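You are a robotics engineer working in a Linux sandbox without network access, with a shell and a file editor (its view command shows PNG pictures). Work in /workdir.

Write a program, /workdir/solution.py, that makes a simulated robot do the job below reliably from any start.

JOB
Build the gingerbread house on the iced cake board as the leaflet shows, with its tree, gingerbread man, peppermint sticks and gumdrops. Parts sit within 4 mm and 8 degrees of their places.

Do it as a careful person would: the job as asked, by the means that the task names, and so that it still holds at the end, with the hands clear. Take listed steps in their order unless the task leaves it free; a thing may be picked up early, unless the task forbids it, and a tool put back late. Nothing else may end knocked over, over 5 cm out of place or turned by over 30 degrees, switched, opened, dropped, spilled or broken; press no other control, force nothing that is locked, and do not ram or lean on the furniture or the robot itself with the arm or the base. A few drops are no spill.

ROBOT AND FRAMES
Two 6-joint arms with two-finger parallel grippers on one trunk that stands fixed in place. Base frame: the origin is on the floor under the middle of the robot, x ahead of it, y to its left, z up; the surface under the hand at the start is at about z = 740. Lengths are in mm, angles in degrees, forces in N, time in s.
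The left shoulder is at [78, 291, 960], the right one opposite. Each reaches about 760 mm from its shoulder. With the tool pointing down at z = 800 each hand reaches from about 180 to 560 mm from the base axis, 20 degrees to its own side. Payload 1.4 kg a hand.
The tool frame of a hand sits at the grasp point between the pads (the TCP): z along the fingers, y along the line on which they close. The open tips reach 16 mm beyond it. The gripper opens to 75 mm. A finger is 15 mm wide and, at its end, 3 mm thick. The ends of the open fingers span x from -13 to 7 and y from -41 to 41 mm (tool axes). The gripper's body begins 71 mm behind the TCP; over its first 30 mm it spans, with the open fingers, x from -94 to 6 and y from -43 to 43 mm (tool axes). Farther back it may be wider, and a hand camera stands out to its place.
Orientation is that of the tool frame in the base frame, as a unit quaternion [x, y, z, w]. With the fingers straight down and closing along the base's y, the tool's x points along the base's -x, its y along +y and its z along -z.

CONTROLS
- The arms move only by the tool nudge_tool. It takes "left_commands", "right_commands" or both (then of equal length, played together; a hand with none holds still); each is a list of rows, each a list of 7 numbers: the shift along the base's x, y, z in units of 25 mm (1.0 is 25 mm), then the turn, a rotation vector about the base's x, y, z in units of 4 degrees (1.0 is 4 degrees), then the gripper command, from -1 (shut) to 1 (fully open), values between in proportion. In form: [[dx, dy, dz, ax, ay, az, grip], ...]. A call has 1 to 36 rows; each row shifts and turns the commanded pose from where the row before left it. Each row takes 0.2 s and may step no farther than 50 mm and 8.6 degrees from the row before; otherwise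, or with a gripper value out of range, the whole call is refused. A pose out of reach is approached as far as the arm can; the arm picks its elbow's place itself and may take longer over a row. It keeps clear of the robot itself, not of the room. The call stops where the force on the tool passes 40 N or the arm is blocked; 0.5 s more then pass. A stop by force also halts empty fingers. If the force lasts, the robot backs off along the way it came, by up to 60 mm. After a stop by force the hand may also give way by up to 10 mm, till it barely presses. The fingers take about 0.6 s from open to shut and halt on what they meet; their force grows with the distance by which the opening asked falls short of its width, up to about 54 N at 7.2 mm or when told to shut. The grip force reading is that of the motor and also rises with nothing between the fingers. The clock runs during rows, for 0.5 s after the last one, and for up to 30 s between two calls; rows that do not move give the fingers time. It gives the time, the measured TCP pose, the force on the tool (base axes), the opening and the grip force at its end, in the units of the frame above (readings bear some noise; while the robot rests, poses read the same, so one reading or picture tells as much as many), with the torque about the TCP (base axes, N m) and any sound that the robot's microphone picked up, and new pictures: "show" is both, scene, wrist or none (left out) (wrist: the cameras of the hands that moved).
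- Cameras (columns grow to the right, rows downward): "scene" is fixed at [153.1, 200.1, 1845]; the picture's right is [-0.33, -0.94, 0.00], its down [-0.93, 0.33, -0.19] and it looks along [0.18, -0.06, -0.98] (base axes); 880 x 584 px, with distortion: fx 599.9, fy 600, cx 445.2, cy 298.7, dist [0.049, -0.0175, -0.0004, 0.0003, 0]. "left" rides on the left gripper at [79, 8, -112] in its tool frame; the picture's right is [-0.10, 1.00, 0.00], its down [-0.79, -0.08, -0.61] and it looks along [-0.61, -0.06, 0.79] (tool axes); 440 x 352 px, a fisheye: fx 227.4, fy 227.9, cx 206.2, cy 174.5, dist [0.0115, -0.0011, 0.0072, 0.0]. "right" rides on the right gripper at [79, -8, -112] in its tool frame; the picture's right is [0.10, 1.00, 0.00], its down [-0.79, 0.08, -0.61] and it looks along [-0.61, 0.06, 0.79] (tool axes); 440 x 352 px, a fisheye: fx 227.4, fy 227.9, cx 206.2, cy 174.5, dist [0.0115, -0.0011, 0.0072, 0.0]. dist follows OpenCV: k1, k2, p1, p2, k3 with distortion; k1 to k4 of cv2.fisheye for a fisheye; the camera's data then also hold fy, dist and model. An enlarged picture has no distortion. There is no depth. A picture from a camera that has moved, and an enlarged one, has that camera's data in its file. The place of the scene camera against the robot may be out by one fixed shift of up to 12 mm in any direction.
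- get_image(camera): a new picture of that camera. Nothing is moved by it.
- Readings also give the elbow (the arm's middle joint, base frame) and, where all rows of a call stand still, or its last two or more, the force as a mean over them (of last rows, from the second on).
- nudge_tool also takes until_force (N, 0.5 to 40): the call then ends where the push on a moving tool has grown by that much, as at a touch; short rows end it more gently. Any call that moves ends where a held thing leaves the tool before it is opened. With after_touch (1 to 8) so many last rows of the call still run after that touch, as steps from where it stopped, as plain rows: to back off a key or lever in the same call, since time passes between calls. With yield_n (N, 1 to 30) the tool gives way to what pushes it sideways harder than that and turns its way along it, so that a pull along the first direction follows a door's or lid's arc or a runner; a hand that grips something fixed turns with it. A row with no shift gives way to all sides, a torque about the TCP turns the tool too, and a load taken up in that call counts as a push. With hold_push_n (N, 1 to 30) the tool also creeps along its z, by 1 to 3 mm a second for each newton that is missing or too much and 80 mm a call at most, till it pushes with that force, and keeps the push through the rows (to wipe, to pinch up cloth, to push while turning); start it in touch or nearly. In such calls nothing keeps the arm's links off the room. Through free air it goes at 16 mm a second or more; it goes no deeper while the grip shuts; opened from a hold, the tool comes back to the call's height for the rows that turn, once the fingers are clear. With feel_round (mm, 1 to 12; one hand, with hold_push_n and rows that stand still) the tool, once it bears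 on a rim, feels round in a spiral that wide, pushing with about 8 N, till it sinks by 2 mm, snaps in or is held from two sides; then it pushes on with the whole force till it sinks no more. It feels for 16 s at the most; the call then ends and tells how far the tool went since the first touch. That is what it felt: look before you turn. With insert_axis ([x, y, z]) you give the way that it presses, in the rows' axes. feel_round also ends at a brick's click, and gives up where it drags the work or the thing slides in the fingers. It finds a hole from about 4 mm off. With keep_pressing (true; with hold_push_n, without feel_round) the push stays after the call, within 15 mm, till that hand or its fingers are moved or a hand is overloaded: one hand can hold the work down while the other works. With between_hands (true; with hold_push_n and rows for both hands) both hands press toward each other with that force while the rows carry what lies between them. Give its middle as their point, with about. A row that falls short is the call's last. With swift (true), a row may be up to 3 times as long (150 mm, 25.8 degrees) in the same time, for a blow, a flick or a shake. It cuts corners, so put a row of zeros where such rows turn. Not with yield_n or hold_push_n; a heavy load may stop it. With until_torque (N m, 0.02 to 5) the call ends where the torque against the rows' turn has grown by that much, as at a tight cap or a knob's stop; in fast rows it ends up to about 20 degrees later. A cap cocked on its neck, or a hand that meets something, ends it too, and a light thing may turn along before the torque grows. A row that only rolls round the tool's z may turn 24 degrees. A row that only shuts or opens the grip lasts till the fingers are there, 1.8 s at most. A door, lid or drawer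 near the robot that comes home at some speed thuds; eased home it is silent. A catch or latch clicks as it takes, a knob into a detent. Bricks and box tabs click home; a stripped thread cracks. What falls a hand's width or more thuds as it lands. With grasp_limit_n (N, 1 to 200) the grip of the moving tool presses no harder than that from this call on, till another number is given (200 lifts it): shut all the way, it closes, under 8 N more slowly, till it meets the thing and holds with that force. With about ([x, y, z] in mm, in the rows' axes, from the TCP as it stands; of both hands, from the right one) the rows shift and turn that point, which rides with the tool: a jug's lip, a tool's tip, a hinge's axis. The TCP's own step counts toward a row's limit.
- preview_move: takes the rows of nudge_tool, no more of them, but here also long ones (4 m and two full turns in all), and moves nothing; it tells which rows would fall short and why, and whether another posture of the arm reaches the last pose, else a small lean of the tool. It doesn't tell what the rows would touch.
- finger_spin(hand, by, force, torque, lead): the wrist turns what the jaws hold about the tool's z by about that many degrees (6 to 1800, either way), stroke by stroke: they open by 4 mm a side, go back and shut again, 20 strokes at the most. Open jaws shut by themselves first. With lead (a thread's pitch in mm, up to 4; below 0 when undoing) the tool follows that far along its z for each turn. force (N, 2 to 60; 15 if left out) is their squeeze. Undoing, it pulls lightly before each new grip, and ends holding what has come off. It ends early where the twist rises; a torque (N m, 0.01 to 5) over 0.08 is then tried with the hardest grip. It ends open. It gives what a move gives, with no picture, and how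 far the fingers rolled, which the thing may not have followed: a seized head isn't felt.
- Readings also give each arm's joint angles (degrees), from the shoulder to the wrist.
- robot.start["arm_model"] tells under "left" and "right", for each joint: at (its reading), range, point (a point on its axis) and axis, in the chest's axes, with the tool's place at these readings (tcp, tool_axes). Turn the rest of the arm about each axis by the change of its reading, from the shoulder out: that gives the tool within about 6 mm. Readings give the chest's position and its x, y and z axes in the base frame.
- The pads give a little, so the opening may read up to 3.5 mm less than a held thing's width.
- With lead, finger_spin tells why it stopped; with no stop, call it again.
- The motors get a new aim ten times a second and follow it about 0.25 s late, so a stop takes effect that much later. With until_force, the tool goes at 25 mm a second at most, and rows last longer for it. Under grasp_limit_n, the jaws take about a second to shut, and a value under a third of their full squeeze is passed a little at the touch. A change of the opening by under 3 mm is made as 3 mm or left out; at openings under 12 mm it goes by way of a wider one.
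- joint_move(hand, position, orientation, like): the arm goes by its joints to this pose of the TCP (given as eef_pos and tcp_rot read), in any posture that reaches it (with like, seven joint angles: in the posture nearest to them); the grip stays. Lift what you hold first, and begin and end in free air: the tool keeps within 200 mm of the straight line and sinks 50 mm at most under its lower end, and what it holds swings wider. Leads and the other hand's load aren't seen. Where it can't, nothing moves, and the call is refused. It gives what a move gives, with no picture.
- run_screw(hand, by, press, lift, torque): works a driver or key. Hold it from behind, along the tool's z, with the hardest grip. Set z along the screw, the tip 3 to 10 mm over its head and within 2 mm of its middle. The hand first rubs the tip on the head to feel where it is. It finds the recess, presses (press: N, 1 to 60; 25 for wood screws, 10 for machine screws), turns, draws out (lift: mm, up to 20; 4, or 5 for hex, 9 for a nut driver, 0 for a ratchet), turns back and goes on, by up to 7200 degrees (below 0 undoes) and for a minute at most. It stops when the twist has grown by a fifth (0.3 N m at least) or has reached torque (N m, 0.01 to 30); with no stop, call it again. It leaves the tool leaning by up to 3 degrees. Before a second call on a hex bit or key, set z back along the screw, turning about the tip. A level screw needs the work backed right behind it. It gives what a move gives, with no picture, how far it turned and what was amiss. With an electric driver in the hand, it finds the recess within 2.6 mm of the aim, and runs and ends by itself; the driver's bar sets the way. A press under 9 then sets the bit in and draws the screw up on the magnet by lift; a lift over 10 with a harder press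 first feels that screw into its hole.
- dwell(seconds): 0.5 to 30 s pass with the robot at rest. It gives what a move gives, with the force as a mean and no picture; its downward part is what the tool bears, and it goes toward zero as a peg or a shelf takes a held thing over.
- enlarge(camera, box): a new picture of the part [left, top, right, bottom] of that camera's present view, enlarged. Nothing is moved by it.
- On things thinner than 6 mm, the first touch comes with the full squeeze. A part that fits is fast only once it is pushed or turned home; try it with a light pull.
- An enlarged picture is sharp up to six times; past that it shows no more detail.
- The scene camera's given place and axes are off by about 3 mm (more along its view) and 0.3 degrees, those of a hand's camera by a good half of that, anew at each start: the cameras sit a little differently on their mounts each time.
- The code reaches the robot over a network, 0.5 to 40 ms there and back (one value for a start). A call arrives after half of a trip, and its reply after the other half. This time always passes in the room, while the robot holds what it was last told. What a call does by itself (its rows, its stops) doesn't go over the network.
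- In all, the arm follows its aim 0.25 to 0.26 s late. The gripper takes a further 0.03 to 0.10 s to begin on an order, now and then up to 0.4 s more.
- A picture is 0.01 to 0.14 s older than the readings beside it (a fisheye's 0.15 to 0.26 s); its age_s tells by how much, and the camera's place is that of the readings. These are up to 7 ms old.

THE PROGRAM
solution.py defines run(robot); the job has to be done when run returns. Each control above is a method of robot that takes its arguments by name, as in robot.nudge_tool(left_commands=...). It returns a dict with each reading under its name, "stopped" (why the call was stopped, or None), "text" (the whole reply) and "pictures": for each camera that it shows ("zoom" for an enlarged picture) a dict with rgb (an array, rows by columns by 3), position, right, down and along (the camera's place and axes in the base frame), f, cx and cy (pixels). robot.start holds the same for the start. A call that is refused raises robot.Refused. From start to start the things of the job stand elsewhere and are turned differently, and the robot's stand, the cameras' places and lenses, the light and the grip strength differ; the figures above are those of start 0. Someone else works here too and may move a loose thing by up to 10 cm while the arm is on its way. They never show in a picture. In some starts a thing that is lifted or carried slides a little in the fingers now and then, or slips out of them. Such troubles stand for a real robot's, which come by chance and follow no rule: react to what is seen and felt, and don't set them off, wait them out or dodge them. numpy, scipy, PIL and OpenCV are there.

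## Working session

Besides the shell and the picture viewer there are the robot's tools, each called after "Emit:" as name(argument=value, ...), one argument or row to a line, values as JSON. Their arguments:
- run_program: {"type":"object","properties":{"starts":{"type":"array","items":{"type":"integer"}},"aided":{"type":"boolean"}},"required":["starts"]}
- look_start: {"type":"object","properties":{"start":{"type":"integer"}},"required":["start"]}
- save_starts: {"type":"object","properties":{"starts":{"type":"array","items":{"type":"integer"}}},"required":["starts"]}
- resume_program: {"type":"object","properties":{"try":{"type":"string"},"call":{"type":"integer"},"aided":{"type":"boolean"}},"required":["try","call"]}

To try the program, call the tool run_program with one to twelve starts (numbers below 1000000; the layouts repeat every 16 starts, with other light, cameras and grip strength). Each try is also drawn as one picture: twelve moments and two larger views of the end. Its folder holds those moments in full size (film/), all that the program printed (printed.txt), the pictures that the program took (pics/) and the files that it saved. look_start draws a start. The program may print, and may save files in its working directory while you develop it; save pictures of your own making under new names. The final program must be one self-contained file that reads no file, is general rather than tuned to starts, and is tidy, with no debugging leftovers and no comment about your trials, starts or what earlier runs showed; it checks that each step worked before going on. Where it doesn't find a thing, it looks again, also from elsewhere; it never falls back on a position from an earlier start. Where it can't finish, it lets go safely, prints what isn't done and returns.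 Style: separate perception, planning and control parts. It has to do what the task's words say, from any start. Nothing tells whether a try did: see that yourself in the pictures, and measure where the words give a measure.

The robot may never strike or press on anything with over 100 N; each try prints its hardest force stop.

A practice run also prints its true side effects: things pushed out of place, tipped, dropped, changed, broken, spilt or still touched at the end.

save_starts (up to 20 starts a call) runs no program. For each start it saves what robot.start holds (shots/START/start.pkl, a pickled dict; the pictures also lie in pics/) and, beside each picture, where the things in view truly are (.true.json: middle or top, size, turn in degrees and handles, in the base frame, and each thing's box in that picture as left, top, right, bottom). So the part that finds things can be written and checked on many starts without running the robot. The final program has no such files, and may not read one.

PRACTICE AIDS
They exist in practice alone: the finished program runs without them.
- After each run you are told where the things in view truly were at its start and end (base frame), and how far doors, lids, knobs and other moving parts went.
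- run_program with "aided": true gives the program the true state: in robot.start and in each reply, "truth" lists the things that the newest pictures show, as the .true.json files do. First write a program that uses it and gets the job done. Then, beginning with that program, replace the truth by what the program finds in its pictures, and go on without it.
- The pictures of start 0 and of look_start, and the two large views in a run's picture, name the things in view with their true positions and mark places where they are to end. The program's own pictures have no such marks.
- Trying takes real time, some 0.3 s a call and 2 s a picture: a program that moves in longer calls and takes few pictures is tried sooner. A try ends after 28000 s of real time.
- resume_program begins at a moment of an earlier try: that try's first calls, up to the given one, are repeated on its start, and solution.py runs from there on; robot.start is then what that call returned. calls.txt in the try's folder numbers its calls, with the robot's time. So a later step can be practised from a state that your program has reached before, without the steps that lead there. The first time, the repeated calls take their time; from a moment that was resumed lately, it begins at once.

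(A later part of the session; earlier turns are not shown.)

```bash
cd /workdir/dev; cat src/j_plan.py src/h_scene.py
```

```text
from i_space import *

# ======================================================================================
# Planning: which hand takes a part, and how
# ======================================================================================

DOWN = turn(Y, 180)
PAD_DEPTH = 7.0
# Where the middle of the pads may lie on a part: (x, z) in its frame, and the same mirrored.
GRIP_SPOTS = {"wall": [(0, 42), (20, 42), (0, 51)], "window gable": [(0, 84), (24, 70)], "doorway gable": [(0, 82), (24, 68)],
              "door": [], "man": [(0, 34), (0, 44)], "lower tree half": [(0, 31), (12, 43), (11, 63)],
              "upper tree half": [(14, 43), (18, 41), (13, 64)], "roof": [(0, 16)], "chimney": [(0, 39)], "stick": [(0, 48)],
              "red gumdrop": [(0, 11.5)], "green gumdrop": [(0, 11.5)], "yellow gumdrop": [(0, 11.5)]}
# Grips from edge to edge: their height and span. The thin door breaks if it is taken by its faces.
EDGE_GRIPS = {"door": (29, 29.8), "lower tree half": (61.5, 35.2), "upper tree half": (61.5, 35.2)}
LIFT_OUT = 32.0
# By how much the fingers are opened beyond a part's width.
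PICK_MARGIN, PLACE_MARGIN = 20.0, 9.0
LEAST_CLEARANCE = 1.0


class Grasp:
    """The tool's pose in a part's frame, with the width between the fingers and how awkward it is."""

    def __init__(self, x, z, yaw, tilt, width, cost=0.0):
        self.local = shift(x, 0, z) @ turn(Z, yaw) @ turn(Y, tilt) @ DOWN @ shift(z=-PAD_DEPTH)
        self.width, self.cost = width, cost + (tilt / 35) ** 2 + (x / 30) ** 2


@lru_cache(maxsize=None)
def grasps(name):
    spots = sorted({(side * x, z) for x, z in GRIP_SPOTS[name] for side in (1, -1)})
    if name in COOKIES:
        widths = {0: COOKIE, 180: COOKIE}
    elif name == "chimney":
        widths = {0: 30, 90: 36, 180: 30, 270: 36}
    else:
        widths = dict.fromkeys(range(0, 360, 15), 10 if name == "stick" else 19.5)
    tilts = range(-60, 61, 5)
    found = [Grasp(x, z, yaw, tilt, widths[yaw]) for (x, z), yaw, tilt in product(spots, widths, tilts)]
    if name in EDGE_GRIPS:
        found += [Grasp(0, EDGE_GRIPS[name][0], yaw, tilt, EDGE_GRIPS[name][1], 2.5) for yaw, tilt in product((90, 270), tilts)]
    points = surface(SHAPES[name], 4.0)[0]
    return [g for g in found if apply(inverse(g.local), points)[:, 2].min() > -54]


def strain(arm, poses):
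    """How hard tool poses are on an arm: small well inside its range, infinite outside."""
    postures = arm.linkage.posture(poses)
    low, high = arm.limits.T
    room = np.minimum(postures - low, high - postures) - LIMIT_MARGIN
    with np.errstate(invalid="ignore", over="ignore"):
        return np.where(np.all(room > 0, axis=-1), 2 * np.exp(-room / np.radians([8, 8, 12, 2, 8, 8])).sum(axis=-1), np.inf)


def raised(T, heights, direction=Z):
    """One or many poses, moved by each of the heights; the heights run along a new first axis."""
    return np.array([shift(*(h * direction)) @ T for h in heights])


class Transfer:
    """A way to move one part: the arm, the grasp, the part's lean as it is taken, and its place on the board."""

    def __init__(self, part, step, arm, grasp, lean, place, cost):
        self.part, self.step, self.arm, self.grasp, self.lean, self.place, self.cost = part, step, arm, grasp, lean, place, cost

    def pick_pose(self):
        return self.part.world @ turn(X, self.lean) @ self.grasp.local


def reachable_transfers(arms, part, step, board):
    """All transfers that the arms can reach with the board at that pose, the easiest first."""
    options = grasps(part.name)
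    G, own = np.array([g.local for g in options]), np.array([g.cost for g in options])
    leans = (0, -3, 3, -6, 6, -9, 9, -11, 11) if part.name in COOKIES else (0,)
    found = []
    for arm in arms:
        picks = np.array([strain(arm, raised(part.world @ turn(X, lean) @ G, (0, LIFT_OUT))).max(axis=0) + (lean / 6) ** 2
                          for lean in leans])
        for place in step.places:
            T = board @ place
            costs = own + picks.min(axis=0) + strain(arm, raised(T @ G, (0, step.entry + 14), T[:3, 2])).max(axis=0)
            found += [Transfer(part, step, arm, options[i], leans[picks[:, i].argmin()], place, costs[i]) for i in np.nonzero(costs < 99)[0]]
    return sorted(found, key=lambda transfer: transfer.cost)


def plan_transfer(scene, part, step):
    """The transfer that is easiest on the arm and leaves the hand most room; None if there is none."""
    spaces = {arm: Space(scene, arm, without=[part], other_postures=[]) for arm in scene.arms}

    def crowding(arm, poses, gap):
        room = spaces[arm].clearance(arm.linkage.posture(poses), gap).min()
        return 4 * np.exp(-(room - LEAST_CLEARANCE) / 3) if room > LEAST_CLEARANCE else np.inf

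    picks, best, tried = {}, None, 0
    for transfer in reachable_transfers(scene.arms, part, step, scene.board.world):
        if best and (transfer.cost > best.cost or tried > 150):
            break
        arm, grasp, T = transfer.arm, transfer.grasp, scene.board.world @ transfer.place
        if (part, arm, grasp) in scene.failed:
            continue
        if (arm, grasp) not in picks:
            picks[arm, grasp] = crowding(arm, raised(transfer.pick_pose(), (3, 18, LIFT_OUT)), grasp.width + PICK_MARGIN)
        if np.isfinite(picks[arm, grasp]):
            transfer.cost += picks[arm, grasp] + crowding(arm, raised(T @ grasp.local, (3, 15, 35), T[:3, 2]), grasp.width + PLACE_MARGIN)
            tried += 1
            if transfer.cost < (best.cost if best else np.inf):
                best = transfer
    return best


def plan_group(scene, steps):
    """Transfers for as many of the steps as can be done, in the best order and with the best choice of parts."""
    plans = [[]]
    for step in steps:
        for part in scene.loose(step.name):
            first = plan_transfer(scene, part, step)
            if first:
                with scene.supposing(part, scene.board, first.place):
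                    plans.append([first, *plan_group(scene, [s for s in steps if s is not step])])
    return min(plans, key=lambda plan: (-len(plan), sum(transfer.cost for transfer in plan)))
from g_arm import *

# ======================================================================================
# Perception: the arms' joint offsets, and where the things of the job stand
# ======================================================================================

BOARD_TOP = TABLE_Z + BOARD_THICKNESS
MOUNT_LOW, MOUNT_HIGH = np.array([-80, -440, 794]), np.array([163, 440, 861])
PACKED = {"wide rack": zip(("wall", "wall", "doorway gable", "window gable"), (shift(0, y, RACK_FLOOR) for y in RACK_SLOTS)),
          "narrow rack": zip(("door", "man", "lower tree half", "upper tree half"), (shift(0, y, RACK_FLOOR) for y in RACK_SLOTS)),
          "stick holder": [("stick", shift(x, 0, 4)) for x in (-20, 20)]}
PACKED = {name: list(parts) for name, parts in PACKED.items()}
# What stands on the table, with the turn (degrees) after which it looks the same, and the step to seek it by.
STANDING = {"board": (360, 4), "wide rack": (360, 6), "narrow rack": (360, 6), "roof": (180, 6), "chimney": (180, 15),
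            "stick holder": (180, 10), "red gumdrop": (1, 1), "green gumdrop": (1, 1), "yellow gumdrop": (1, 1)}
STANDING_DOUBTS = {"wide rack": (0, 180), "narrow rack": (0, 180), "chimney": (0, 90)}
SURE_SHARE, LEAST_SHARE = 0.75, 0.5


def standing(mm, degrees):
    return mm, mm, 0.01, 0.002, 0.002, degrees


class Calibration:
    """Fits each arm's joint offsets, and the board's place, to where the hand cameras saw the board."""

    MIDDLE, NOISE = shift(-20, 0, 110), np.r_[0.7, 0.7, 0.7, np.radians([0.25, 0.25, 0.25])]

    def __init__(self, arms, board):
        self.arms, self.board, self.sightings = arms, board, []

    def add(self, arm):
        self.sightings.append((self.arms.index(arm), arm.read, inverse(self.board.world) @ arm.camera.world))

    def _misses(self, v):
        board = shift(v[12], v[13], BOARD_TOP) @ turn(Z, v[14])
        found = [v[:12] / 4]
        for i, read, seen in self.sightings:
            arm = self.arms[i]
            reckoned = arm.linkage.tool(read + np.radians(v[6 * i:6 * i + 6])) @ self.MIDDLE
            found.append(pose_twist(inverse(reckoned) @ board @ seen @ inverse(arm.camera.local) @ self.MIDDLE) / self.NOISE)
        return np.concatenate(found)

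    def solve(self):
        """Gives the typical miss, in units of the expected noise."""
        first = np.r_[np.degrees([a.offsets for a in self.arms]).ravel(), self.board.local[:2, 3], yaw_of(self.board.local)]
        result = least_squares(self._misses, first, loss="soft_l1", ftol=1e-4)
        self.board.local = shift(*result.x[12:14], BOARD_TOP) @ turn(Z, result.x[14])
        for arm, offsets in zip(self.arms, np.radians(result.x[:12]).reshape(2, 6)):
            arm.offsets = offsets
            arm.set_bias(offsets)
        return float(np.sqrt(np.mean(result.fun[12:] ** 2)))


class Scene:
    """The things of the job, as Bodies named for their shapes; what stands on a thing has it as its parent."""

    def __init__(self, arms):
        self.arms, self.things, self.tints, self.places, self.failed = arms, [], {}, {}, set()
        self.board = self.add("board")
        self.mount = Body("mount", np.eye(4), block(MOUNT_LOW, MOUNT_HIGH, HAND))
        self.unseen = [Body("unseen", np.eye(4), block((170, -600, TABLE_Z), (700, 620, 860), UNSURE))]
        self.table, self.seen_from = [(0, 0, -1)], None
        self.far_edge = np.array([[0.0], [560.0], [20.0]])

    def add(self, name):
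        thing = Body(name, np.eye(4), SHAPES[name])
        self.things += [thing, *(Body(part, T, SHAPES[part], thing) for part, T in PACKED.get(name, ()))]
        return thing

    def family(self, thing):
        return [b for b in self.things if thing in b.chain()]

    def named(self, name):
        return [b for b in self.things if b.name == name]

    def other(self, arm):
        return self.arms[1 - self.arms.index(arm)]

    def snapshot(self, arm, view, known=()):
        return Snapshot(view, self.tints.get(arm, 0), [*known, self.mount, *(b for a in self.arms for b in a.parts)])

    def near(self, point, reach=300):
        """The bodies that may hide something at a point, or show behind it."""
        close = [b for b in self.things if np.linalg.norm(b.world[:2, 3] - point[:2]) < reach]
        return [*close, self.mount, *(b for arm in self.arms for b in arm.parts)]

    def on_table(self, point):
        return np.all([a * point[0] + b * point[1] + c < 0 for a, b, c in self.table], axis=0)

    def seek(self, thing, snapshots, area=WORK_AREA, spread=(2, 0.5), count=10):
        """Puts a thing where the snapshots show it best; gives the share of its outline that shows there."""
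        family, (period, step) = self.family(thing), STANDING[thing.name]
        mesh = joined([b.mesh.moved(inverse(thing.world) @ b.world) for b in family])
        field = ColourField(snapshots, area, mesh)
        height, trials, last_yaw = BOARD_TOP if thing is self.board else TABLE_Z, [], yaw_of(thing.local)

        def allowed(x, y):
            """The leaflet's pictures, beyond the board and the racks, are not to be taken for small things."""
            corner = self.board.world[:2, 3] - (0, 100)
            return self.on_table((x, y)) & ((x < corner[0]) | (y < corner[1]) | thing.name.endswith(("board", "rack")))

        for score, T in field.candidates(height, np.arange(0, period, step), count, allowed):
            for yaw in STANDING_DOUBTS.get(thing.name, (0,)):
                thing.local = T @ turn(Z, yaw)
                share, seen_from = self._verify(family, apply(thing.world, field.marks[0][1]), snapshots, spread)
                trials.append((share * score ** 0.25, share, thing.local, seen_from))
            if max(trial[1] for trial in trials) > SURE_SHARE:
                break
        log("seek", thing.name, [(round(t[1], 2), *np.round(t[2][:2, 3]).astype(int).tolist(), round(yaw_of(t[2]))) for t in trials])
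        _, share, thing.local, self.seen_from = max(trials, key=lambda trial: trial[0])
        thing.local = thing.local @ turn(Z, period * round((last_yaw - yaw_of(thing.local)) / period))
        return share

    def _verify(self, family, points, snapshots, spread):
        """Fits a thing to the snapshots that show it largest; gives its support and the pose of their first camera."""
        def worth(s):
            size = s.view.f[0] / np.linalg.norm((s.view.camera.world - family[0].world)[:3, 3])
            return s.sample(points[None])[1].mean() ** 2 * np.sqrt(size)

        views = [s.view.fixed() for s in sorted(snapshots, key=worth, reverse=True)[:3] if worth(s) > 0.1]
        if not views:
            return 0.0, snapshots[0].view.camera.world
        free = {family[0]: standing(10, 10), **{v.camera: np.repeat(spread, 3) for v in views}}
        others = [b for b in self.near(family[0].position) if b in self.things or b is self.mount]
        fit = Fit(views, family, others, free, (16, 12, 9, 7, 5, 3))
        return float(np.mean([fit.support([b])[1] for b in family])), views[0].camera.world

    def place_mount(self, views):
        """The plate that carries the arms overhangs the table; where its edge shows, its place is measured."""
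        self.mount.mesh = block((MOUNT_HIGH[0] - 300, -380, MOUNT_LOW[2]), (MOUNT_HIGH[0], 380, MOUNT_HIGH[2]), HAND)
        fit = Fit(views, [self.mount], [], {self.mount: (5, 0.01, 0.01, 0.002, 0.002, 0.3)}, (20, 14, 9, 6))
        self.mount.mesh = block(MOUNT_LOW, MOUNT_HIGH, HAND)
        log("mount", fit.support([self.mount]), self.mount.local[0, 3], yaw_of(self.mount.local))

    def loose(self, name):
        return [b for b in self.named(name) if b.parent is not self.board]

    @contextmanager
    def supposing(self, thing, parent, local):
        before = thing.parent, thing.local
        thing.parent, thing.local = parent, local
        try:
            yield
        finally:
            thing.parent, thing.local = before

    def backdrop(self, y, z):
        """How far ahead the room is free: the leaflet leans away behind the things, and other gear stands upright."""
        y_marks, edge, lean = self.far_edge
        return np.interp(y, y_marks, edge) + np.clip(0.5 * (z - TABLE_Z), 0, np.interp(y, y_marks, lean))

    def note_far_edge(self):
        points = np.vstack([apply(b.world, surface(b.mesh, 4.0)[0]) for b in self.things])
        y = np.arange(-700, 701, 20.0)
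        beside = np.maximum(np.abs(points[:, 1] - y[:, None]) - 100, 0)
        edge = np.maximum(np.max(points[:, 0] - 0.5 * beside, axis=1) + 30, 495)
        self.far_edge = y, edge, np.clip(y - self.board.world[1, 3] + 40, 30, 110)
```

```bash
cd /workdir/dev; cat lg.sh; cat tr.py; ls ../runs | tail -15; grep -v "creep\|board \[" ../runs/029_start41/log.txt | sed -n '/PLAN roof/,$p' | cut -c1-200 | head -120
```

```text
#!/bin/bash
# lg.sh RUN first last [all]: the log between two calls
pat='board \(\(|  look|bases|creep'; [ -n "$4" ] && pat='^$'
awk -v a=$2 -v b=$3 '{n=substr($1,2)+0; if (substr($1,1,1)!="[") n=last; last=n} n>=a && n<=b' /workdir/runs/$1/log.txt | grep -vE "$pat" | sed -E 's/^\[([0-9]+) [0-9]+s\] +/\1 /; s/-0\.0/0/g; s/\.0([] ,)])/\1/g; s/\.00//g' | cut -c1-${W:-170}
"""tr.py RUN key first last: true pose of the things named key in the board's frame, call by call"""
import pickle,sys,numpy as np,glob
from b_kit import *
run=glob.glob('/workdir/runs/'+sys.argv[1])[0]; key=sys.argv[2]; a,b=map(int,sys.argv[3:5])
f=open(run+'/calls.pkl','rb'); board=None; last=None
seats=[(s.name,s.places[0]) for g in leaflet() for s in g]
while True:
    try: n,name,args,r=pickle.load(f)
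    except EOFError: break
    t=r.get('truth')
    if not t: continue
    t=t['things'] if isinstance(t,dict) else t
    board=next((x for x in t if 'board' in x['name']),board)
    if not a<=n<=b: continue
    B=inverse(shift(*board['centre'][:2],750)@turn(Z,board['yaw'])); out=[]
    for x in t:
        if any(k in x['name'] for k in key.split(',')):
            c=apply(B,x['centre'])
            if np.abs(c[:2]).max()>135: continue
            k=x['name'].split()[-1] if 'tree' not in x['name'] and 'door c' not in x['name'] else ('tree' if 'tree' in x['name'] else 'door')
            cands=[(nm,P) for nm,P in seats if k in nm]
            def off(nm,P):
                pts=SHAPES[nm].triangles.reshape(-1,3); return apply(inverse(P),c)-(pts.min(0)+pts.max(0))/2
            nm,P=min(cands,key=lambda s:np.linalg.norm(off(*s)))
            out.append(f"{nm} {np.round(off(nm,P),1)} yaw {(x['yaw']-board['yaw']+45)%90-45:.0f} tilt {x['tilt']}")
    if out and out!=last: print(n,name[:5],' | '.join(sorted(out))); last=out
025_start42
025_start45
026_start32
027_start32
028_start32
029_start32
029_start33
029_start34
029_start35
029_start36
029_start40
029_start41
029_start42
029_start45
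029_start46
[417 550s] PLAN roof right 2.30 0 [0.4 0.6 -0.7 -2.5 -4.3 20.9]
[419 560s]   look roof (184,0.97) (184,0.97) hand [-1.8 0.1 -2.2] thing [2.0 2.0] 0.10
[421 562s]   look roof (222,0.97) (222,0.97) hand [-2.6 -0.1 -2.5] thing [-0.3 -0.1] 0.00
[423 565s]   look roof (196,0.95) (196,0.95) hand [0.2 -0.2 -0.1] thing [-0.0 0.2] -0.10
[423 565s]   hover 10.00 [0.1 -0.2 -1.1] [-0.0 -0.1 0.1]
[428 569s]   look roof (171,0.93) (171,0.93) hand [0.1 0.2 0.2] thing [0.0 -0.0] 0.10
[428 569s]   down [0.1 0.3 -0.1]
[429 571s]   gripped 19.00 10.10
[435 577s]   lifted 19.00 9.60
[436 577s]   in hand (177,0.90) [-0.2 -0.7 0.1 -0.1 0.5 0.2]
[441 595s]   pinch [62.4 73.3 78.0 75.1 65.2] 94.74
[441 595s]   board (((141,0.85),(137,0.90)),((203,0.82),(115,0.93))) part [0.0 0.2 -0.4 -0.3 -0.1 -0.2] hands ((1.60,0.19),(2.18,0.40))
[444 601s]   board (((132,0.89),(118,0.83)),((208,0.79),(114,0.96))) part [-0.1 -0.1 -0.0 -0.1 0.1 -0.0] hands ((0.64,0.19),(0.33,0.23))
[444 601s]   hover 21.00 [-0.6 -1.1 20.2 -0.2 0.0 -0.1] TRUE ([-1.7 0.9 20.5],0,37) aside [-0.0 1.4]
[448 604s]   board (((125,0.86),(116,0.87)),((212,0.80),(113,0.94))) part [-0.0 -0.0 -0.1 -0.1 -0.0 -0.1] hands ((0.56,0.19),(0.15,0.04))
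[448 604s]   moved 14.50 True [-0.2 -1.0 14.2 -0.2 0.3 -0.2] TRUE ([-1.0 1.8 14.6],0,37) aside [-0.2 1.3]
[451 606s]   board (((132,0.89),(120,0.84)),((201,0.79),(115,0.92))) part [0.1 0.1 0.0 0.1 -0.1 -0.0] hands ((1.52,0.37),(0.30,0.04))
[451 606s]   risen [0.6 1.3 19.5 0.1 -0.5 -0.1] TRUE ([-2.0 2.9 19.0],0,37) aside [-0.4 1.3]
[454 610s]   board (((131,0.87),(119,0.84)),((206,0.80),(110,0.93))) part [-0.0 0.0 0.0 0.0 0.1 0.0] hands ((1.64,0.20),(0.52,0.13))
[454 610s]   hover 21.00 [-0.4 -1.3 18.9 -0.2 0.4 -0.0] TRUE ([-1.9 0.9 19.1],0,38) aside [-0.5 1.3]
[458 612s]   board (((130,0.88),(120,0.86)),((212,0.79),(112,0.94))) part [-0.0 -0.0 -0.0 -0.0 -0.1 0.0] hands ((1.04,0.11),(0.31,0.07))
[458 612s]   moved 14.50 True [-0.1 -0.6 15.5 -0.2 0.3 -0.1] TRUE ([-1.0 1.8 14.6],0,38) aside [-0.6 1.2]
[464 617s]   board (((125,0.87),(106,0.86)),((220,0.80),(106,0.92))) part [-0.1 0.0 0.0 -0.0 0.1 -0.2] hands ((0.68,0.08),(0.46,0.03))
[464 617s]   moved 5 True [1.0 0.2 4.5 -0.1 0.0 -0.1] TRUE ([-0.9 2.5 4.6],0,37) aside [-0.9 1.3]
[469 621s]   board (((133,0.88),(101,0.87)),((223,0.81),(101,0.93))) part [-0.0 0.3 -0.0 0.1 0.4 0.1] hands ((0.30,0.21),(0.34,0.09))
[469 621s]   moved -1.00 True [1.2 0.3 -1.0 0.5 0.2 -0.2] TRUE ([-1.6 2.2 -1.0],0,38) aside [-1.2 1.4]
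[482 632s]   board (((134,0.85),(154,0.98)),((234,0.83),(137,1.00))) part [0.6 -0.3 0.3 0.3 0.4 -0.6] hands ((3.25,0.24),(0.56,0.13))
[482 632s]   SET roof [1.0 2.1 -1.5 1.0 0.7 -0.9] TRUE ([1.2 1.4 -1.3],-1,38)
[483 634s] STATE 483 cpu 160.26
[483 634s] PLAN roof right 0.30 0 [0.0 0.0 -1.0 -0.0 -0.0 23.0]
[485 639s]   look roof (179,0.95) (179,0.95) hand [0.2 -0.2 -1.4] thing [0.9 2.0] 0.20
[487 642s]   look roof (203,0.98) (203,0.98) hand [0.0 -0.0 -1.8] thing [-0.0 0.2] -0.00
[489 644s]   look roof (220,0.96) (220,0.96) hand [-0.0 -0.4 0.2] thing [-0.1 0.2] 0.00
[489 644s]   hover 10.00 [-0.7 -0.8 0.0] [0.0 -0.4 0.1]
[494 648s]   look roof (223,0.97) (223,0.97) hand [0.2 -0.2 -0.2] thing [0.0 0.0] -0.00
[494 648s]   down [0.7 -0.3 0.4]
[495 651s]   gripped 18.70 9.70
[500 655s]   lifted 18.70 10.60
[501 655s]   in hand (236,0.92) [0.1 0.0 0.7 -0.3 0.9 0.3]
[505 670s]   pinch [55.3 69.0 78.4 73.2 60.7] 94.85
[505 670s]   board (((177,0.97),(159,0.91)),((148,0.87),(73,0.94))) part [0.3 0.3 -0.6 0.1 -0.6 0.0] hands ((2.05,0.51),(0.64,0.14))
[508 677s]   board (((194,0.97),(153,0.92)),((145,0.87),(77,0.96))) part [0.1 0.1 0.0 0.0 -0.1 0.0] hands ((0.50,0.14),(0.91,0.05))
[508 677s]   hover 21.00 [-0.9 -0.4 21.1 -0.2 -0.3 0.0] TRUE ([-2.0 0.3 20.8],0,38) aside [-1.4 1.4]
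[513 681s]   board (((200,0.96),(145,0.91)),((146,0.87),(77,0.97))) part [0.0 0.0 0.0 0.1 -0.2 0.0] hands ((0.71,0.14),(0.58,0.06))
[513 681s]   moved 14.50 True [0.1 0.4 14.6 0.2 -0.3 0.4] TRUE ([-1.2 0.5 13.8],0,38) aside [-1.4 1.4]
[516 683s]   board (((201,0.97),(149,0.90)),((144,0.92),(69,0.95))) part [-0.0 0.1 -0.2 -0.0 0.1 -0.0] hands ((2.62,0.13),(0.43,0.10))
[516 683s]   risen [1.4 0.7 15.9 0.4 -0.4 0.2] TRUE ([0.7 0.5 16.2],0,38) aside [-1.4 1.4]
[519 687s]   board (((193,0.97),(155,0.91)),((148,0.90),(79,0.96))) part [-0.1 -0.1 0.3 0.0 -0.0 0.0] hands ((2.17,0.18),(0.49,0.08))
[519 687s]   hover 21.00 [-2.0 -0.7 22.0 -0.3 0.3 0.1] TRUE ([-2.8 -0.8 21.4],0,38) aside [-1.5 1.4]
[524 691s]   board (((199,0.98),(147,0.90)),((150,0.96),(73,0.95))) part [0.0 -0.0 0.0 0.1 0.0 0.1] hands ((0.33,0.19),(0.27,0.03))
[524 691s]   moved 14.50 True [0.1 0.5 15.0 -0.0 0.1 0.1] TRUE ([-0.5 0.5 14.6],0,38) aside [-1.5 1.4]
[530 695s]   board (((193,0.94),(141,0.90)),((121,0.81),(66,0.96))) part [-0.0 -0.1 0.3 -0.6 0.2 0.4] hands ((1.16,0.12),(0.78,0.12))
[530 695s]   moved 5 False [1.0 1.8 8.1 -0.3 0.2 0.7] TRUE ([1.1 1.8 7.0],1,37) aside [-1.5 1.5]
[530 695s]   JAM [0.0 0.0] [8.6 7.9 8.3 7.6]
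[534 698s]   board (((197,0.95),(146,0.91)),((142,0.92),(67,0.94))) part [-0.0 0.0 -0.1 -0.0 0.2 0.0] hands ((3.33,0.30),(0.49,0.07))
[534 698s]   risen [2.3 0.5 11.7 0.1 0.2 0.8] TRUE ([1.3 -0.3 11.9],1,37) aside [-1.5 1.4]
[537 702s]   board (((191,0.96),(154,0.92)),((155,0.95),(80,0.96))) part [-0.1 0.0 0.2 0.1 -0.1 -0.0] hands ((2.19,0.25),(0.38,0.04))
[537 702s]   hover 21.00 [-1.6 -0.0 21.4 -0.1 -0.0 -0.5] TRUE ([-2.0 0.3 20.8],-1,38) aside [-1.5 1.5]
[541 705s]   board (((190,0.93),(146,0.92)),((146,0.93),(75,0.95))) part [0.0 -0.1 0.0 -0.0 -0.0 -0.0] hands ((0.68,0.08),(0.31,0.07))
[541 705s]   moved 14.50 True [-1.9 -1.2 15.4 -0.3 0.0 0.2] TRUE ([-1.9 -0.5 14.4],0,38) aside [-1.6 1.5]
[544 707s]   board (((195,0.95),(150,0.89)),((151,0.94),(75,0.96))) part [0.0 0.1 -0.2 0.0 -0.0 0.1] hands ((3.41,0.35),(0.52,0.09))
[544 707s]   risen [0.6 -0.3 16.8 0.1 -0.2 0.1] TRUE ([1.2 -0.5 18.3],0,38) aside [-1.6 1.5]
[547 711s]   board (((182,0.94),(153,0.92)),((152,0.92),(78,0.96))) part [-0.1 -0.0 0.2 0.1 0.0 -0.0] hands ((2.74,0.37),(0.48,0.07))
[547 711s]   hover 21.00 [-1.2 -0.0 22.7 -0.4 0.1 -0.2] TRUE ([-1.4 0.3 21.6],0,38) aside [-1.6 1.5]
[552 715s]   board (((189,0.95),(147,0.90)),((152,0.93),(75,0.97))) part [0.0 0.0 -0.0 -0.0 -0.1 -0.0] hands ((1.03,0.04),(0.13,0.01))
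[552 715s]   moved 14.50 True [0.5 0.2 15.8 0.0 -0.2 -0.0] TRUE ([-0.5 0.5 14.6],0,38) aside [-1.6 1.5]
[558 719s]   board (((194,0.94),(137,0.90)),((128,0.85),(68,0.96))) part [-0.1 -0.1 0.1 -0.8 -0.1 0.3] hands ((1.14,0.09),(0.41,0.07))
[558 719s]   moved 5 False [0.2 1.1 7.8 -0.6 -0.1 0.6] TRUE ([0.3 0.8 7.6],0,37) aside [-1.6 1.5]
[558 719s]   JAM [0.0 0.0] [8.3 7.1 8.5 7.3]
[563 723s]   board (((191,0.93),(144,0.91)),((143,0.92),(69,0.96))) part [0.0 0.0 -0.1 0.6 0.5 -0.2] hands ((2.97,0.19),(0.40,0.12))
[563 723s]   risen [1.0 -0.8 13.0 0.2 0.6 0.8] TRUE ([0.5 -1.4 12.5],1,37) aside [-1.5 1.5]
[566 728s]   board (((195,0.95),(152,0.91)),((154,0.93),(77,0.95))) part [-0.0 0.0 0.1 0.2 -0.1 0.0] hands ((1.77,0.13),(0.40,0.05))
[566 728s]   hover 21.00 [-1.9 -0.6 20.9 -0.2 0.2 -0.6] TRUE ([-2.1 1.3 20.8],-1,37) aside [-1.5 1.5]
[570 730s]   board (((199,0.96),(149,0.92)),((144,0.92),(70,0.96))) part [-0.0 0.0 0.1 0.1 0.1 0.0] hands ((0.82,0.18),(0.15,0.05))
[570 730s]   moved 14.50 True [-1.8 -1.2 15.0 -0.3 0.2 0.1] TRUE ([-0.6 1.5 14.6],0,38) aside [-1.6 1.5]
[576 735s]   board (((182,0.90),(138,0.91)),((132,0.87),(67,0.99))) part [-0.0 -0.3 -0.3 -2.0 -0.5 0.5] hands ((1.76,0.10),(0.59,0.13))
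[576 735s]   moved 5 True [0.7 0.7 6.0 -1.9 -0.3 0.6] TRUE ([0.8 1.9 3.4],0,38) aside [-1.6 1.4]
[576 735s]   JAM [0.0 1.2] [7.9 3.6 8.3 4.1]
[582 739s]   board (((175,0.87),(141,0.88)),((133,0.88),(72,0.96))) part [0.0 -0.2 -0.5 -1.5 0.1 0.0] hands ((3.60,0.21),(0.43,0.05))
[582 739s]   risen [1.6 -0.5 13.0 -2.9 -0.4 0.5] TRUE ([1.8 0.7 12.8],0,38) aside [-1.6 1.3]
[585 744s]   board (((195,0.92),(151,0.91)),((137,0.83),(78,0.99))) part [-0.1 0.0 0.1 -0.0 0.1 -0.1] hands ((2.21,0.27),(0.41,0.09))
[585 744s]   hover 21.00 [-1.3 -0.1 21.7 -0.3 0.2 -0.4] TRUE ([-0.6 -0.7 21.0],-1,37) aside [-1.5 1.3]
[590 747s]   board (((198,0.91),(145,0.90)),((140,0.87),(76,0.99))) part [0.0 -0.0 -0.1 0.0 -0.1 0.0] hands ((0.35,0.15),(0.30,0.03))
[590 747s]   moved 14.50 True [-0.7 -0.8 14.5 -0.4 0.1 -0.2] TRUE ([-0.3 -1.4 13.1],-1,37) aside [-1.5 1.3]
[596 751s]   board (((201,0.87),(141,0.90)),((124,0.80),(70,0.97))) part [0.1 0.0 0.1 -0.2 -0.3 0.2] hands ((1.59,0.16),(0.30,0.06))
[596 751s]   moved 5 False [1.1 2.1 7.4 -0.0 -0.4 0.5] TRUE ([1.9 0.9 6.4],0,38) aside [-1.5 1.3]
[596 751s]   JAM [0.0 -1.2] [7.2 7.1 7.7 7.6]
[600 754s]   board (((192,0.88),(148,0.90)),((132,0.83),(67,0.96))) part [-0.1 0.1 -0.1 0.4 0.6 0.0] hands ((3.40,0.25),(0.40,0.03))
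[600 754s]   risen [2.9 1.9 11.7 0.8 0.1 0.5] TRUE ([3.4 -0.2 11.5],0,37) aside [-1.5 1.1]
[603 758s]   board (((193,0.92),(156,0.91)),((134,0.82),(78,0.96))) part [0.0 -0.0 -0.0 0.2 -0.1 0.0] hands ((2.14,0.33),(0.49,0.09))
[603 758s]   hover 21.00 [-2.2 -0.9 21.2 -0.1 0.2 -0.3] TRUE ([-2.0 0.3 20.8],-1,37) aside [-1.5 1.1]
[606 762s]   board (((190,0.91),(153,0.92)),((136,0.81),(77,0.95))) part [0.0 0.0 0.0 0.0 -0.1 -0.0] hands ((0.51,0.04),(0.17,0.06))
[606 762s]   hover 21.00 [-0.8 0.5 21.2 0.2 -0.1 0.2] TRUE ([0.1 1.4 20.4],0,37) aside [-1.4 1.1]
[611 765s]   board (((192,0.88),(150,0.89)),((138,0.86),(69,0.96))) part [-0.0 -0.0 -0.0 -0.0 0.1 0.0] hands ((0.75,0.06),(0.11,0.06))
[611 765s]   moved 14.50 True [-0.4 -0.2 13.8 0.1 0.0 0.4] TRUE ([0.4 0.6 12.6],0,37) aside [-1.4 1.0]
[616 769s]   board (((198,0.88),(143,0.89)),((122,0.80),(66,0.94))) part [0.1 0.1 -0.1 -0.1 -0.3 0.2] hands ((0.25,0.05),(0.41,0.09))
[616 769s]   moved 5 False [0.6 1.4 7.6 0.3 -0.3 0.1] TRUE ([1.1 1.8 7.0],0,38) aside [-1.4 1.0]
[616 769s]   JAM [0.0 0.6] [7.1 7.7 7.6 8.2]
[621 773s]   board (((197,0.88),(148,0.89)),((127,0.82),(71,0.96))) part [-0.0 0.0 0.0 0.2 0.0 0.0] hands ((3.56,0.31),(0.69,0.08))
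[621 773s]   risen [0.3 -1.0 13.9 0.3 -0.0 0.3] TRUE ([0.3 -0.4 13.9],0,37) aside [-1.4 1.0]
[624 777s]   board (((188,0.90),(152,0.90)),((125,0.77),(78,0.95))) part [-0.1 -0.1 0.1 0.1 -0.1 0.0] hands ((2.88,0.23),(0.80,0.08))
[624 777s]   hover 21.00 [0.5 1.9 21.7 0.2 -0.2 -0.7] TRUE ([0.2 0.4 20.4],-1,38) aside [-1.4 0.9]
[629 780s]   board (((195,0.89),(147,0.90)),((127,0.80),(72,0.97))) part [0.0 0.0 -0.0 0.1 0.2 0.0] hands ((0.68,0.10),(0.46,0.03))
[629 780s]   moved 14.50 True [-0.5 0.3 14.5 0.1 -0.1 0.0] TRUE ([0.3 -0.4 13.9],-1,38) aside [-1.4 0.9]
[635 784s]   board (((204,0.88),(137,0.90)),((120,0.78),(63,0.95))) part [0.1 0.1 0.3 1.5 -2.1 0.1] hands ((0.47,0.14),(0.16,0.07))
[635 784s]   moved 5 True [0.2 1.0 5.8 2.0 -1.9 0.2] TRUE ([0.7 -0.1 4.7],0,40) aside [-1.3 0.9]
[635 784s]   JAM [0.0 -0.6] [2.2 6.7 4.9 9.4]
[641 789s]   board (((199,0.88),(149,0.92)),((136,0.80),(76,0.97))) part [0.2 0.2 -0.1 0.8 -0.4 0.1] hands ((3.50,0.42),(0.41,0.06))
[641 789s]   risen [-0.2 -2.1 15.1 2.5 -1.8 0.8] TRUE ([0.8 -2.5 16.1],0,40) aside [-1.3 0.9]
[644 793s]   board (((179,0.90),(157,0.93)),((132,0.79),(75,0.95))) part [-0.0 -0.0 0.1 0.2 -0.1 0.1] hands ((2.51,0.30),(1.01,0.05))
[644 793s]   hover 21.00 [0.2 1.6 21.1 0.1 -0.5 -0.8] TRUE ([0.6 4.4 21.3],-1,38) aside [-1.3 0.9]
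[649 796s]   board (((182,0.87),(153,0.91)),((128,0.84),(68,0.94))) part [0.0 0.0 -0.1 -0.0 0.1 0.0] hands ((0.25,0.02),(0.18,0.05))
[649 796s]   moved 14.50 True [-0.5 0.2 13.5 0.0 -0.3 -0.2] TRUE ([-0.5 2.6 13.3],-1,38) aside [-1.3 1.0]
[655 801s]   board (((187,0.87),(144,0.92)),((125,0.81),(61,0.91))) part [-0.0 0.0 0.1 -0.3 0.0 0.2] hands ((1.25,0.11),(0.20,0.04))
[655 801s]   moved 5 False [0.1 1.1 7.1 -0.1 0.2 0.5] TRUE ([0.4 2.8 6.2],0,37) aside [-1.2 0.9]
[655 801s]   JAM [0.0 2.2] [7.3 7.0 7.1 6.8]
[660 804s]   board (((184,0.89),(154,0.91)),((127,0.81),(67,0.94))) part [-0.0 0.0 0.1 -0.1 0.4 0.1] hands ((2.85,0.20),(0.69,0.07))
[660 804s]   risen [1.5 1.0 13.4 0.2 0.5 0.8] TRUE ([1.7 2.7 12.8],0,37) aside [-1.2 0.9]
[663 808s]   board (((183,0.90),(161,0.92)),((137,0.79),(74,0.96))) part [-0.1 -0.1 0.1 -0.1 0.0 -0.0] hands ((1.61,0.10),(0.79,0.03))
[663 808s]   hover 21.00 [-1.8 -0.9 20.4 -0.2 0.2 -0.7] TRUE ([-1.9 -2.7 20.7],-1,37) aside [-1.2 0.9]
```

```bash
cd /workdir/dev; cat sheet.py; ls ../runs/029_start41 | head; ls ../runs/029_start41/pics | sed -n '1,5p'; ls ../runs/029_start41/pics | grep -E "^(529|530|557|558|575|576)"; ./py tr.py 029_start41 gable,wall,roof 330 660 | cut -c1-260 | tail -40
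```

```text
"""sheet.py RUN first last [step] : contact sheet of the fit overlays"""
from tools import *
import sys,os
run=glob.glob('/workdir/runs/'+sys.argv[1])[0]; want=sys.argv[2:]
fs=sorted(glob.glob(run+'/fits/*.jpg'))
def ok(n):
    for w in want:
        a,_,b=w.partition('-')
        if int(a)<=n<=int(b or a): return True
ims=[]
for f in fs:
    n=int(os.path.basename(f)[:4])
    if ok(n):
        im=cv2.imread(f)
        for k in range(im.shape[1]//440):
            t=im[:,440*k:440*k+440].copy(); cv2.putText(t,str(n),(4,18),0,0.6,(0,255,255),2); ims.append(t)
n=len(ims); cols=min(n,4 if n>6 else 3); grid(ims,cols,(440,440) if n<=6 else (380,380))
calls.pkl
calls.txt
film
film.png
fits
log.txt
looks.pkl
pics
printed.txt
solution.py
000_left.json
000_left.png
000_right.json
000_right.png
000_scene.json
558_zoom.json
558_zoom.png
576_zoom.json
576_zoom.png
597 nudge doorway gable [ 2.9  0.5 -0.5] yaw 0 tilt 0 | roof [-3.8 -0.9  8.7] yaw 0 tilt 37 | roof [3.6 1.5 0.5] yaw 0 tilt 38 | wall [ 0.  -1.7  0. ] yaw 0 tilt 0 | wall [ 0.5 -0.1  0. ] yaw 0 tilt 0 | window gable [ 1.9  0.1 -0.5] yaw 0 tilt 0
598 nudge doorway gable [ 2.9  0.5 -0.5] yaw 0 tilt 0 | roof [-3.4  0.2 11.5] yaw 0 tilt 37 | roof [3.6 1.5 0.5] yaw 0 tilt 38 | wall [ 0.  -1.7  0. ] yaw 0 tilt 0 | wall [ 0.5 -0.1  0. ] yaw 0 tilt 0 | window gable [ 1.9  0.1 -0.5] yaw 0 tilt 0
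601 nudge doorway gable [ 2.9  0.5 -0.5] yaw 0 tilt 0 | roof [ 2.  -0.3 20.8] yaw -1 tilt 37 | roof [3.6 1.5 0.5] yaw 0 tilt 38 | wall [ 0.  -1.7  0. ] yaw 0 tilt 0 | wall [ 0.5 -0.1  0. ] yaw 0 tilt 0 | window gable [ 1.9  0.1 -0.5] yaw 0 tilt 0
604 nudge doorway gable [ 2.9  0.5 -0.5] yaw 0 tilt 0 | roof [-0.1 -1.4 20.4] yaw 0 tilt 37 | roof [3.6 1.5 0.5] yaw 0 tilt 38 | wall [ 0.  -1.7  0. ] yaw 0 tilt 0 | wall [ 0.5 -0.1  0. ] yaw 0 tilt 0 | window gable [ 1.9  0.1 -0.5] yaw 0 tilt 0
607 nudge doorway gable [ 2.9  0.5 -0.5] yaw 0 tilt 0 | roof [-0.5 -0.5 17.6] yaw 0 tilt 37 | roof [3.6 1.5 0.5] yaw 0 tilt 38 | wall [ 0.  -1.7  0. ] yaw 0 tilt 0 | wall [ 0.5 -0.1  0. ] yaw 0 tilt 0 | window gable [ 1.9  0.1 -0.5] yaw 0 tilt 0
608 nudge doorway gable [ 2.9  0.5 -0.5] yaw 0 tilt 0 | roof [ 0.5 -0.5 14.6] yaw 0 tilt 37 | roof [3.6 1.5 0.5] yaw 0 tilt 38 | wall [ 0.  -1.7  0. ] yaw 0 tilt 0 | wall [ 0.5 -0.1  0. ] yaw 0 tilt 0 | window gable [ 1.9  0.1 -0.5] yaw 0 tilt 0
609 nudge doorway gable [ 2.9  0.5 -0.5] yaw 0 tilt 0 | roof [-0.4 -0.6 12.6] yaw 0 tilt 37 | roof [3.6 1.5 0.5] yaw 0 tilt 38 | wall [ 0.  -1.7  0. ] yaw 0 tilt 0 | wall [ 0.5 -0.1  0. ] yaw 0 tilt 0 | window gable [ 1.9  0.1 -0.5] yaw 0 tilt 0
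612 nudge doorway gable [ 2.9  0.5 -0.5] yaw 0 tilt 0 | roof [-0.8 -0.7  9.8] yaw 0 tilt 37 | roof [3.6 1.5 0.5] yaw 0 tilt 38 | wall [ 0.  -1.7  0. ] yaw 0 tilt 0 | wall [ 0.5 -0.1  0. ] yaw 0 tilt 0 | window gable [ 1.9  0.1 -0.5] yaw 0 tilt 0
613 nudge doorway gable [ 2.9  0.5 -0.5] yaw 0 tilt 0 | roof [-0.3 -0.8  7.6] yaw -1 tilt 38 | roof [3.6 1.5 0.5] yaw 0 tilt 38 | wall [ 0.  -1.7  0. ] yaw 0 tilt 0 | wall [ 0.5 -0.1  0. ] yaw 0 tilt 0 | window gable [ 1.9  0.1 -0.5] yaw 0 tilt 0
614 nudge doorway gable [ 2.9  1.5 -1.5] yaw 0 tilt 1 | roof [-1.1 -1.8  7. ] yaw 0 tilt 38 | roof [4.3 2.6 1.1] yaw 1 tilt 38 | wall [ 0.  -1.7  0. ] yaw 0 tilt 1 | wall [ 0.5 -0.1  0. ] yaw 0 tilt 0 | window gable [ 1.9  1.1 -0.5] yaw 0 tilt 1
616 enlar doorway gable [ 2.9  1.5 -1.5] yaw 0 tilt 1 | roof [-1.1 -1.8  7. ] yaw 0 tilt 38 | roof [4.9 2.6 0.3] yaw 1 tilt 38 | wall [ 0.  -1.7  0. ] yaw 0 tilt 1 | wall [ 0.5 -0.1  0. ] yaw 0 tilt 0 | window gable [ 1.9  1.1 -0.5] yaw 0 tilt 1
617 nudge doorway gable [ 2.9  0.5 -0.5] yaw 0 tilt 0 | roof [-1.6 -0.8  9.2] yaw 0 tilt 38 | roof [4.4 1.6 1.1] yaw 1 tilt 38 | wall [ 0.  -1.7  0. ] yaw 0 tilt 0 | wall [ 0.5 -1.1  0. ] yaw 0 tilt 0 | window gable [ 1.9  0.1 -0.5] yaw 0 tilt 0
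618 nudge doorway gable [ 2.9  0.5 -0.5] yaw 0 tilt 0 | roof [-1.3  0.3 11.9] yaw 0 tilt 38 | roof [3.6 1.5 0.5] yaw 1 tilt 38 | wall [ 0.  -1.7  0. ] yaw 0 tilt 0 | wall [ 0.5 -1.1  0. ] yaw 1 tilt 0 | window gable [ 1.9  0.1 -0.5] yaw 0 tilt 0
619 nudge doorway gable [ 2.9  0.5 -0.5] yaw 0 tilt 0 | roof [-0.3  0.4 13.9] yaw 0 tilt 37 | roof [3.6 1.5 0.5] yaw 1 tilt 38 | wall [ 0.  -1.7  0. ] yaw 0 tilt 0 | wall [ 0.5 -1.1  0. ] yaw 1 tilt 0 | window gable [ 1.9  0.1 -0.5] yaw 0 tilt 0
622 nudge doorway gable [ 2.9  0.5 -0.5] yaw 0 tilt 0 | roof [-0.2 -0.4 20.4] yaw -1 tilt 38 | roof [3.6 1.5 0.5] yaw 1 tilt 38 | wall [ 0.  -1.7  0. ] yaw 0 tilt 0 | wall [ 0.5 -1.1  0. ] yaw 1 tilt 0 | window gable [ 1.9  0.1 -0.5] yaw 0 tilt 0
625 nudge doorway gable [ 2.9  0.5 -0.5] yaw 0 tilt 0 | roof [-0.5 -0.5 17.6] yaw -1 tilt 38 | roof [3.6 1.5 0.5] yaw 1 tilt 38 | wall [ 0.  -1.7  0. ] yaw 0 tilt 0 | wall [ 0.5 -1.1  0. ] yaw 1 tilt 0 | window gable [ 1.9  0.1 -0.5] yaw 0 tilt 0
626 nudge doorway gable [ 2.9  0.5 -0.5] yaw 0 tilt 0 | roof [-0.9  0.4 14.7] yaw -1 tilt 38 | roof [3.6 1.5 0.5] yaw 1 tilt 38 | wall [ 0.  -1.7  0. ] yaw 0 tilt 0 | wall [ 0.5 -1.1  0. ] yaw 1 tilt 0 | window gable [ 1.9  0.1 -0.5] yaw 0 tilt 0
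627 nudge doorway gable [ 2.9  0.5 -0.5] yaw 0 tilt 0 | roof [-0.3  0.4 13.9] yaw -1 tilt 38 | roof [3.6 1.5 0.5] yaw 1 tilt 38 | wall [ 0.  -1.7  0. ] yaw 0 tilt 0 | wall [ 0.5 -1.1  0. ] yaw 1 tilt 0 | window gable [ 1.9  0.1 -0.5] yaw 0 tilt 0
630 nudge doorway gable [ 2.9  0.5 -0.5] yaw 0 tilt 0 | roof [-0.1  1.3 10.3] yaw -1 tilt 38 | roof [3.6 1.5 0.5] yaw 1 tilt 38 | wall [ 0.  -1.7  0. ] yaw 0 tilt 0 | wall [ 0.5 -1.1  0. ] yaw 1 tilt 0 | window gable [ 1.9  0.1 -0.5] yaw 0 tilt 0
631 nudge doorway gable [ 2.9  0.5 -0.5] yaw 0 tilt 0 | roof [-0.4  1.2  7.5] yaw 0 tilt 38 | roof [3.6 1.5 0.5] yaw 1 tilt 38 | wall [ 0.  -1.7  0. ] yaw 0 tilt 0 | wall [ 0.5 -1.1  0. ] yaw 1 tilt 0 | window gable [ 1.9  0.1 -0.5] yaw 0 tilt 0
632 nudge doorway gable [ 2.9  1.5 -0.5] yaw 0 tilt 1 | roof [-0.6  0.2  6.1] yaw 0 tilt 40 | roof [4.3 2.6 1.1] yaw 0 tilt 38 | wall [ 0.  -1.7  0. ] yaw 0 tilt 0 | wall [ 0.5 -1.1  0. ] yaw 0 tilt 0 | window gable [ 2.9  1.2 -0.5] yaw 0 tilt 1
633 nudge doorway gable [ 2.9  1.5 -0.5] yaw 0 tilt 1 | roof [-0.7  0.1  4.7] yaw 0 tilt 40 | roof [4.3 2.6 1.1] yaw 0 tilt 38 | wall [ 0.  -1.7  0. ] yaw 0 tilt 0 | wall [ 0.5 -1.1  0. ] yaw 0 tilt 0 | window gable [ 2.9  1.2 -0.5] yaw 0 tilt 2
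636 nudge doorway gable [ 1.9  1.4 -0.5] yaw 0 tilt 1 | roof [-1.2  0.2  6.9] yaw 0 tilt 40 | roof [3.5 2.5 0.5] yaw 0 tilt 38 | wall [ 0.5 -0.1  0. ] yaw 0 tilt 0 | wall [-0.  -0.7  0. ] yaw 0 tilt 0 | window gable [ 1.9  1.1 -0.5] yaw 0 tilt 1
637 nudge doorway gable [ 1.9  1.4 -0.5] yaw 0 tilt 1 | roof [ 2.8  2.5 -0.1] yaw 0 tilt 38 | roof [-0.9  1.3  9.7] yaw 0 tilt 40 | wall [ 0.5 -0.1  0. ] yaw 0 tilt 0 | wall [-0.  -0.7  0. ] yaw 0 tilt 0 | window gable [ 1.9  1.1 -0.5] yaw 0 tilt 1
638 nudge doorway gable [ 1.9  1.4 -0.5] yaw 0 tilt 1 | roof [ 0.9  2.4 12.3] yaw 0 tilt 40 | roof [ 2.8  2.5 -0.1] yaw 0 tilt 38 | wall [ 0.5 -0.1  0. ] yaw 0 tilt 0 | wall [-0.  -0.7  0. ] yaw 0 tilt 0 | window gable [ 1.9  1.1 -0.5] yaw 0 tilt 1
639 nudge doorway gable [ 1.9  1.4 -0.5] yaw 0 tilt 1 | roof [ 2.8  2.5 -0.1] yaw 0 tilt 38 | roof [-0.2  2.5 15.3] yaw 0 tilt 40 | wall [ 0.5 -0.1  0. ] yaw 0 tilt 0 | wall [-0.  -0.7  0. ] yaw 0 tilt 0 | window gable [ 1.9  1.1 -0.5] yaw 0 tilt 1
640 enlar doorway gable [ 1.9  1.4 -0.5] yaw 0 tilt 1 | roof [ 2.8  2.5 -0.1] yaw 0 tilt 38 | roof [-0.8  2.5 16.1] yaw 0 tilt 40 | wall [ 0.5 -0.1  0. ] yaw 0 tilt 0 | wall [-0.  -0.7  0. ] yaw 0 tilt 0 | window gable [ 1.9  1.1 -0.5] yaw 0 tilt 1
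642 nudge doorway gable [ 1.9  1.4 -0.5] yaw 0 tilt 1 | roof [ 2.8  2.5 -0.1] yaw 0 tilt 38 | roof [-0.6 -3.4 21.3] yaw -1 tilt 38 | wall [ 0.5 -0.1  0. ] yaw 0 tilt 0 | wall [-0.  -0.7  0. ] yaw 0 tilt 0 | window gable [ 1.9  1.1 -0.5] yaw 0 tilt 1
643 enlar doorway gable [ 1.9  1.4 -0.5] yaw 0 tilt 1 | roof [ 2.8  2.5 -0.1] yaw 0 tilt 38 | roof [-0.6 -4.4 21.3] yaw -1 tilt 38 | wall [ 0.5 -0.1  0. ] yaw 0 tilt 0 | wall [-0.  -0.7  0. ] yaw 0 tilt 0 | window gable [ 1.9  1.1 -0.5] yaw 0 tilt 1
645 nudge doorway gable [ 1.9  1.4 -0.5] yaw 0 tilt 1 | roof [ 2.8  2.5 -0.1] yaw 0 tilt 38 | roof [-1.  -3.5 18.5] yaw -1 tilt 38 | wall [ 0.5 -0.1  0. ] yaw 0 tilt 0 | wall [-0.  -0.7  0. ] yaw 0 tilt 0 | window gable [ 1.9  1.1 -0.5] yaw 0 tilt 1
646 nudge doorway gable [ 1.9  1.4 -0.5] yaw 0 tilt 1 | roof [ 0.  -2.5 15.4] yaw -1 tilt 38 | roof [ 2.8  2.5 -0.1] yaw 0 tilt 38 | wall [ 0.5 -0.1  0. ] yaw 0 tilt 0 | wall [-0.  -0.7  0. ] yaw 0 tilt 0 | window gable [ 1.9  1.1 -0.5] yaw 0 tilt 1
647 nudge doorway gable [ 1.9  1.4 -0.5] yaw 0 tilt 1 | roof [ 0.5 -2.6 13.3] yaw -1 tilt 38 | roof [ 2.8  2.5 -0.1] yaw 0 tilt 38 | wall [ 0.5 -0.1  0. ] yaw 0 tilt 0 | wall [-0.  -0.7  0. ] yaw 0 tilt 0 | window gable [ 1.9  1.1 -0.5] yaw 0 tilt 1
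650 nudge doorway gable [ 1.9  1.4 -0.5] yaw 0 tilt 1 | roof [ 0.  -0.7 10.4] yaw 0 tilt 38 | roof [ 2.8  2.5 -0.1] yaw 0 tilt 38 | wall [ 0.5 -0.1  0. ] yaw 0 tilt 0 | wall [-0.  -0.7  0. ] yaw 0 tilt 0 | window gable [ 1.9  1.1 -0.5] yaw 0 tilt 1
651 nudge doorway gable [ 1.9  1.4 -0.5] yaw 0 tilt 1 | roof [ 0.5 -1.7  8.2] yaw 0 tilt 38 | roof [ 2.8  2.5 -0.1] yaw 0 tilt 38 | wall [ 0.5 -0.1  0. ] yaw 0 tilt 0 | wall [-0.  -0.7  0. ] yaw 0 tilt 0 | window gable [ 1.9  1.1 -0.5] yaw 0 tilt 1
652 nudge doorway gable [ 1.9  1.4 -0.5] yaw 0 tilt 2 | roof [-0.3 -2.8  7.6] yaw 0 tilt 38 | roof [3.5 2.5 0.5] yaw 0 tilt 38 | wall [ 0.5 -0.1  0. ] yaw 0 tilt 0 | wall [-0.  -0.7  0. ] yaw 0 tilt 0 | window gable [ 1.9  1.1 -0.5] yaw 0 tilt 2
653 nudge doorway gable [ 1.9  1.4 -1.5] yaw 0 tilt 2 | roof [ 4.2  2.5 -0.3] yaw 0 tilt 38 | roof [-0.4 -2.8  6.2] yaw 0 tilt 37 | wall [ 0.5 -0.1  0. ] yaw 0 tilt 0 | wall [-0.  -0.7  0. ] yaw 0 tilt 0 | window gable [ 1.9  1.1 -1.5] yaw 0 tilt 2
655 enlar doorway gable [ 2.9  1.5 -1.5] yaw 0 tilt 2 | roof [ 4.2  2.5 -0.3] yaw 0 tilt 38 | roof [-0.4 -2.8  6.2] yaw 0 tilt 37 | wall [ 0.5 -0.1  0. ] yaw 0 tilt 0 | wall [-0.  -0.7  0. ] yaw 0 tilt 0 | window gable [ 1.9  1.1 -1.5] yaw 0 tilt 2
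656 nudge doorway gable [ 1.9  0.4 -0.5] yaw 0 tilt 2 | roof [-1.6 -3.8  7.9] yaw 0 tilt 37 | roof [3.5 2.5 0.5] yaw 0 tilt 38 | wall [ 0.5 -0.1  0. ] yaw 0 tilt 0 | wall [-0.  -0.7  0. ] yaw 0 tilt 0 | window gable [ 1.9  1.1 -0.5] yaw 0 tilt 2
657 nudge doorway gable [ 1.9  0.4 -0.5] yaw 0 tilt 1 | roof [-2.7 -2.8 10.8] yaw 0 tilt 37 | roof [3.6 1.5 0.5] yaw 0 tilt 38 | wall [ 0.5 -0.1  0. ] yaw 0 tilt 0 | wall [-0.  -0.7  0. ] yaw 0 tilt 0 | window gable [ 1.9  0.1 -0.5] yaw 0 tilt 1
658 nudge doorway gable [ 1.9  0.4 -0.5] yaw 0 tilt 1 | roof [-1.7 -2.7 12.8] yaw 0 tilt 37 | roof [3.6 1.5 0.5] yaw 0 tilt 38 | wall [ 0.5 -0.1  0. ] yaw 0 tilt 0 | wall [-0.  -0.7  0. ] yaw 0 tilt 0 | window gable [ 1.9  0.1 -0.5] yaw 0 tilt 1
```

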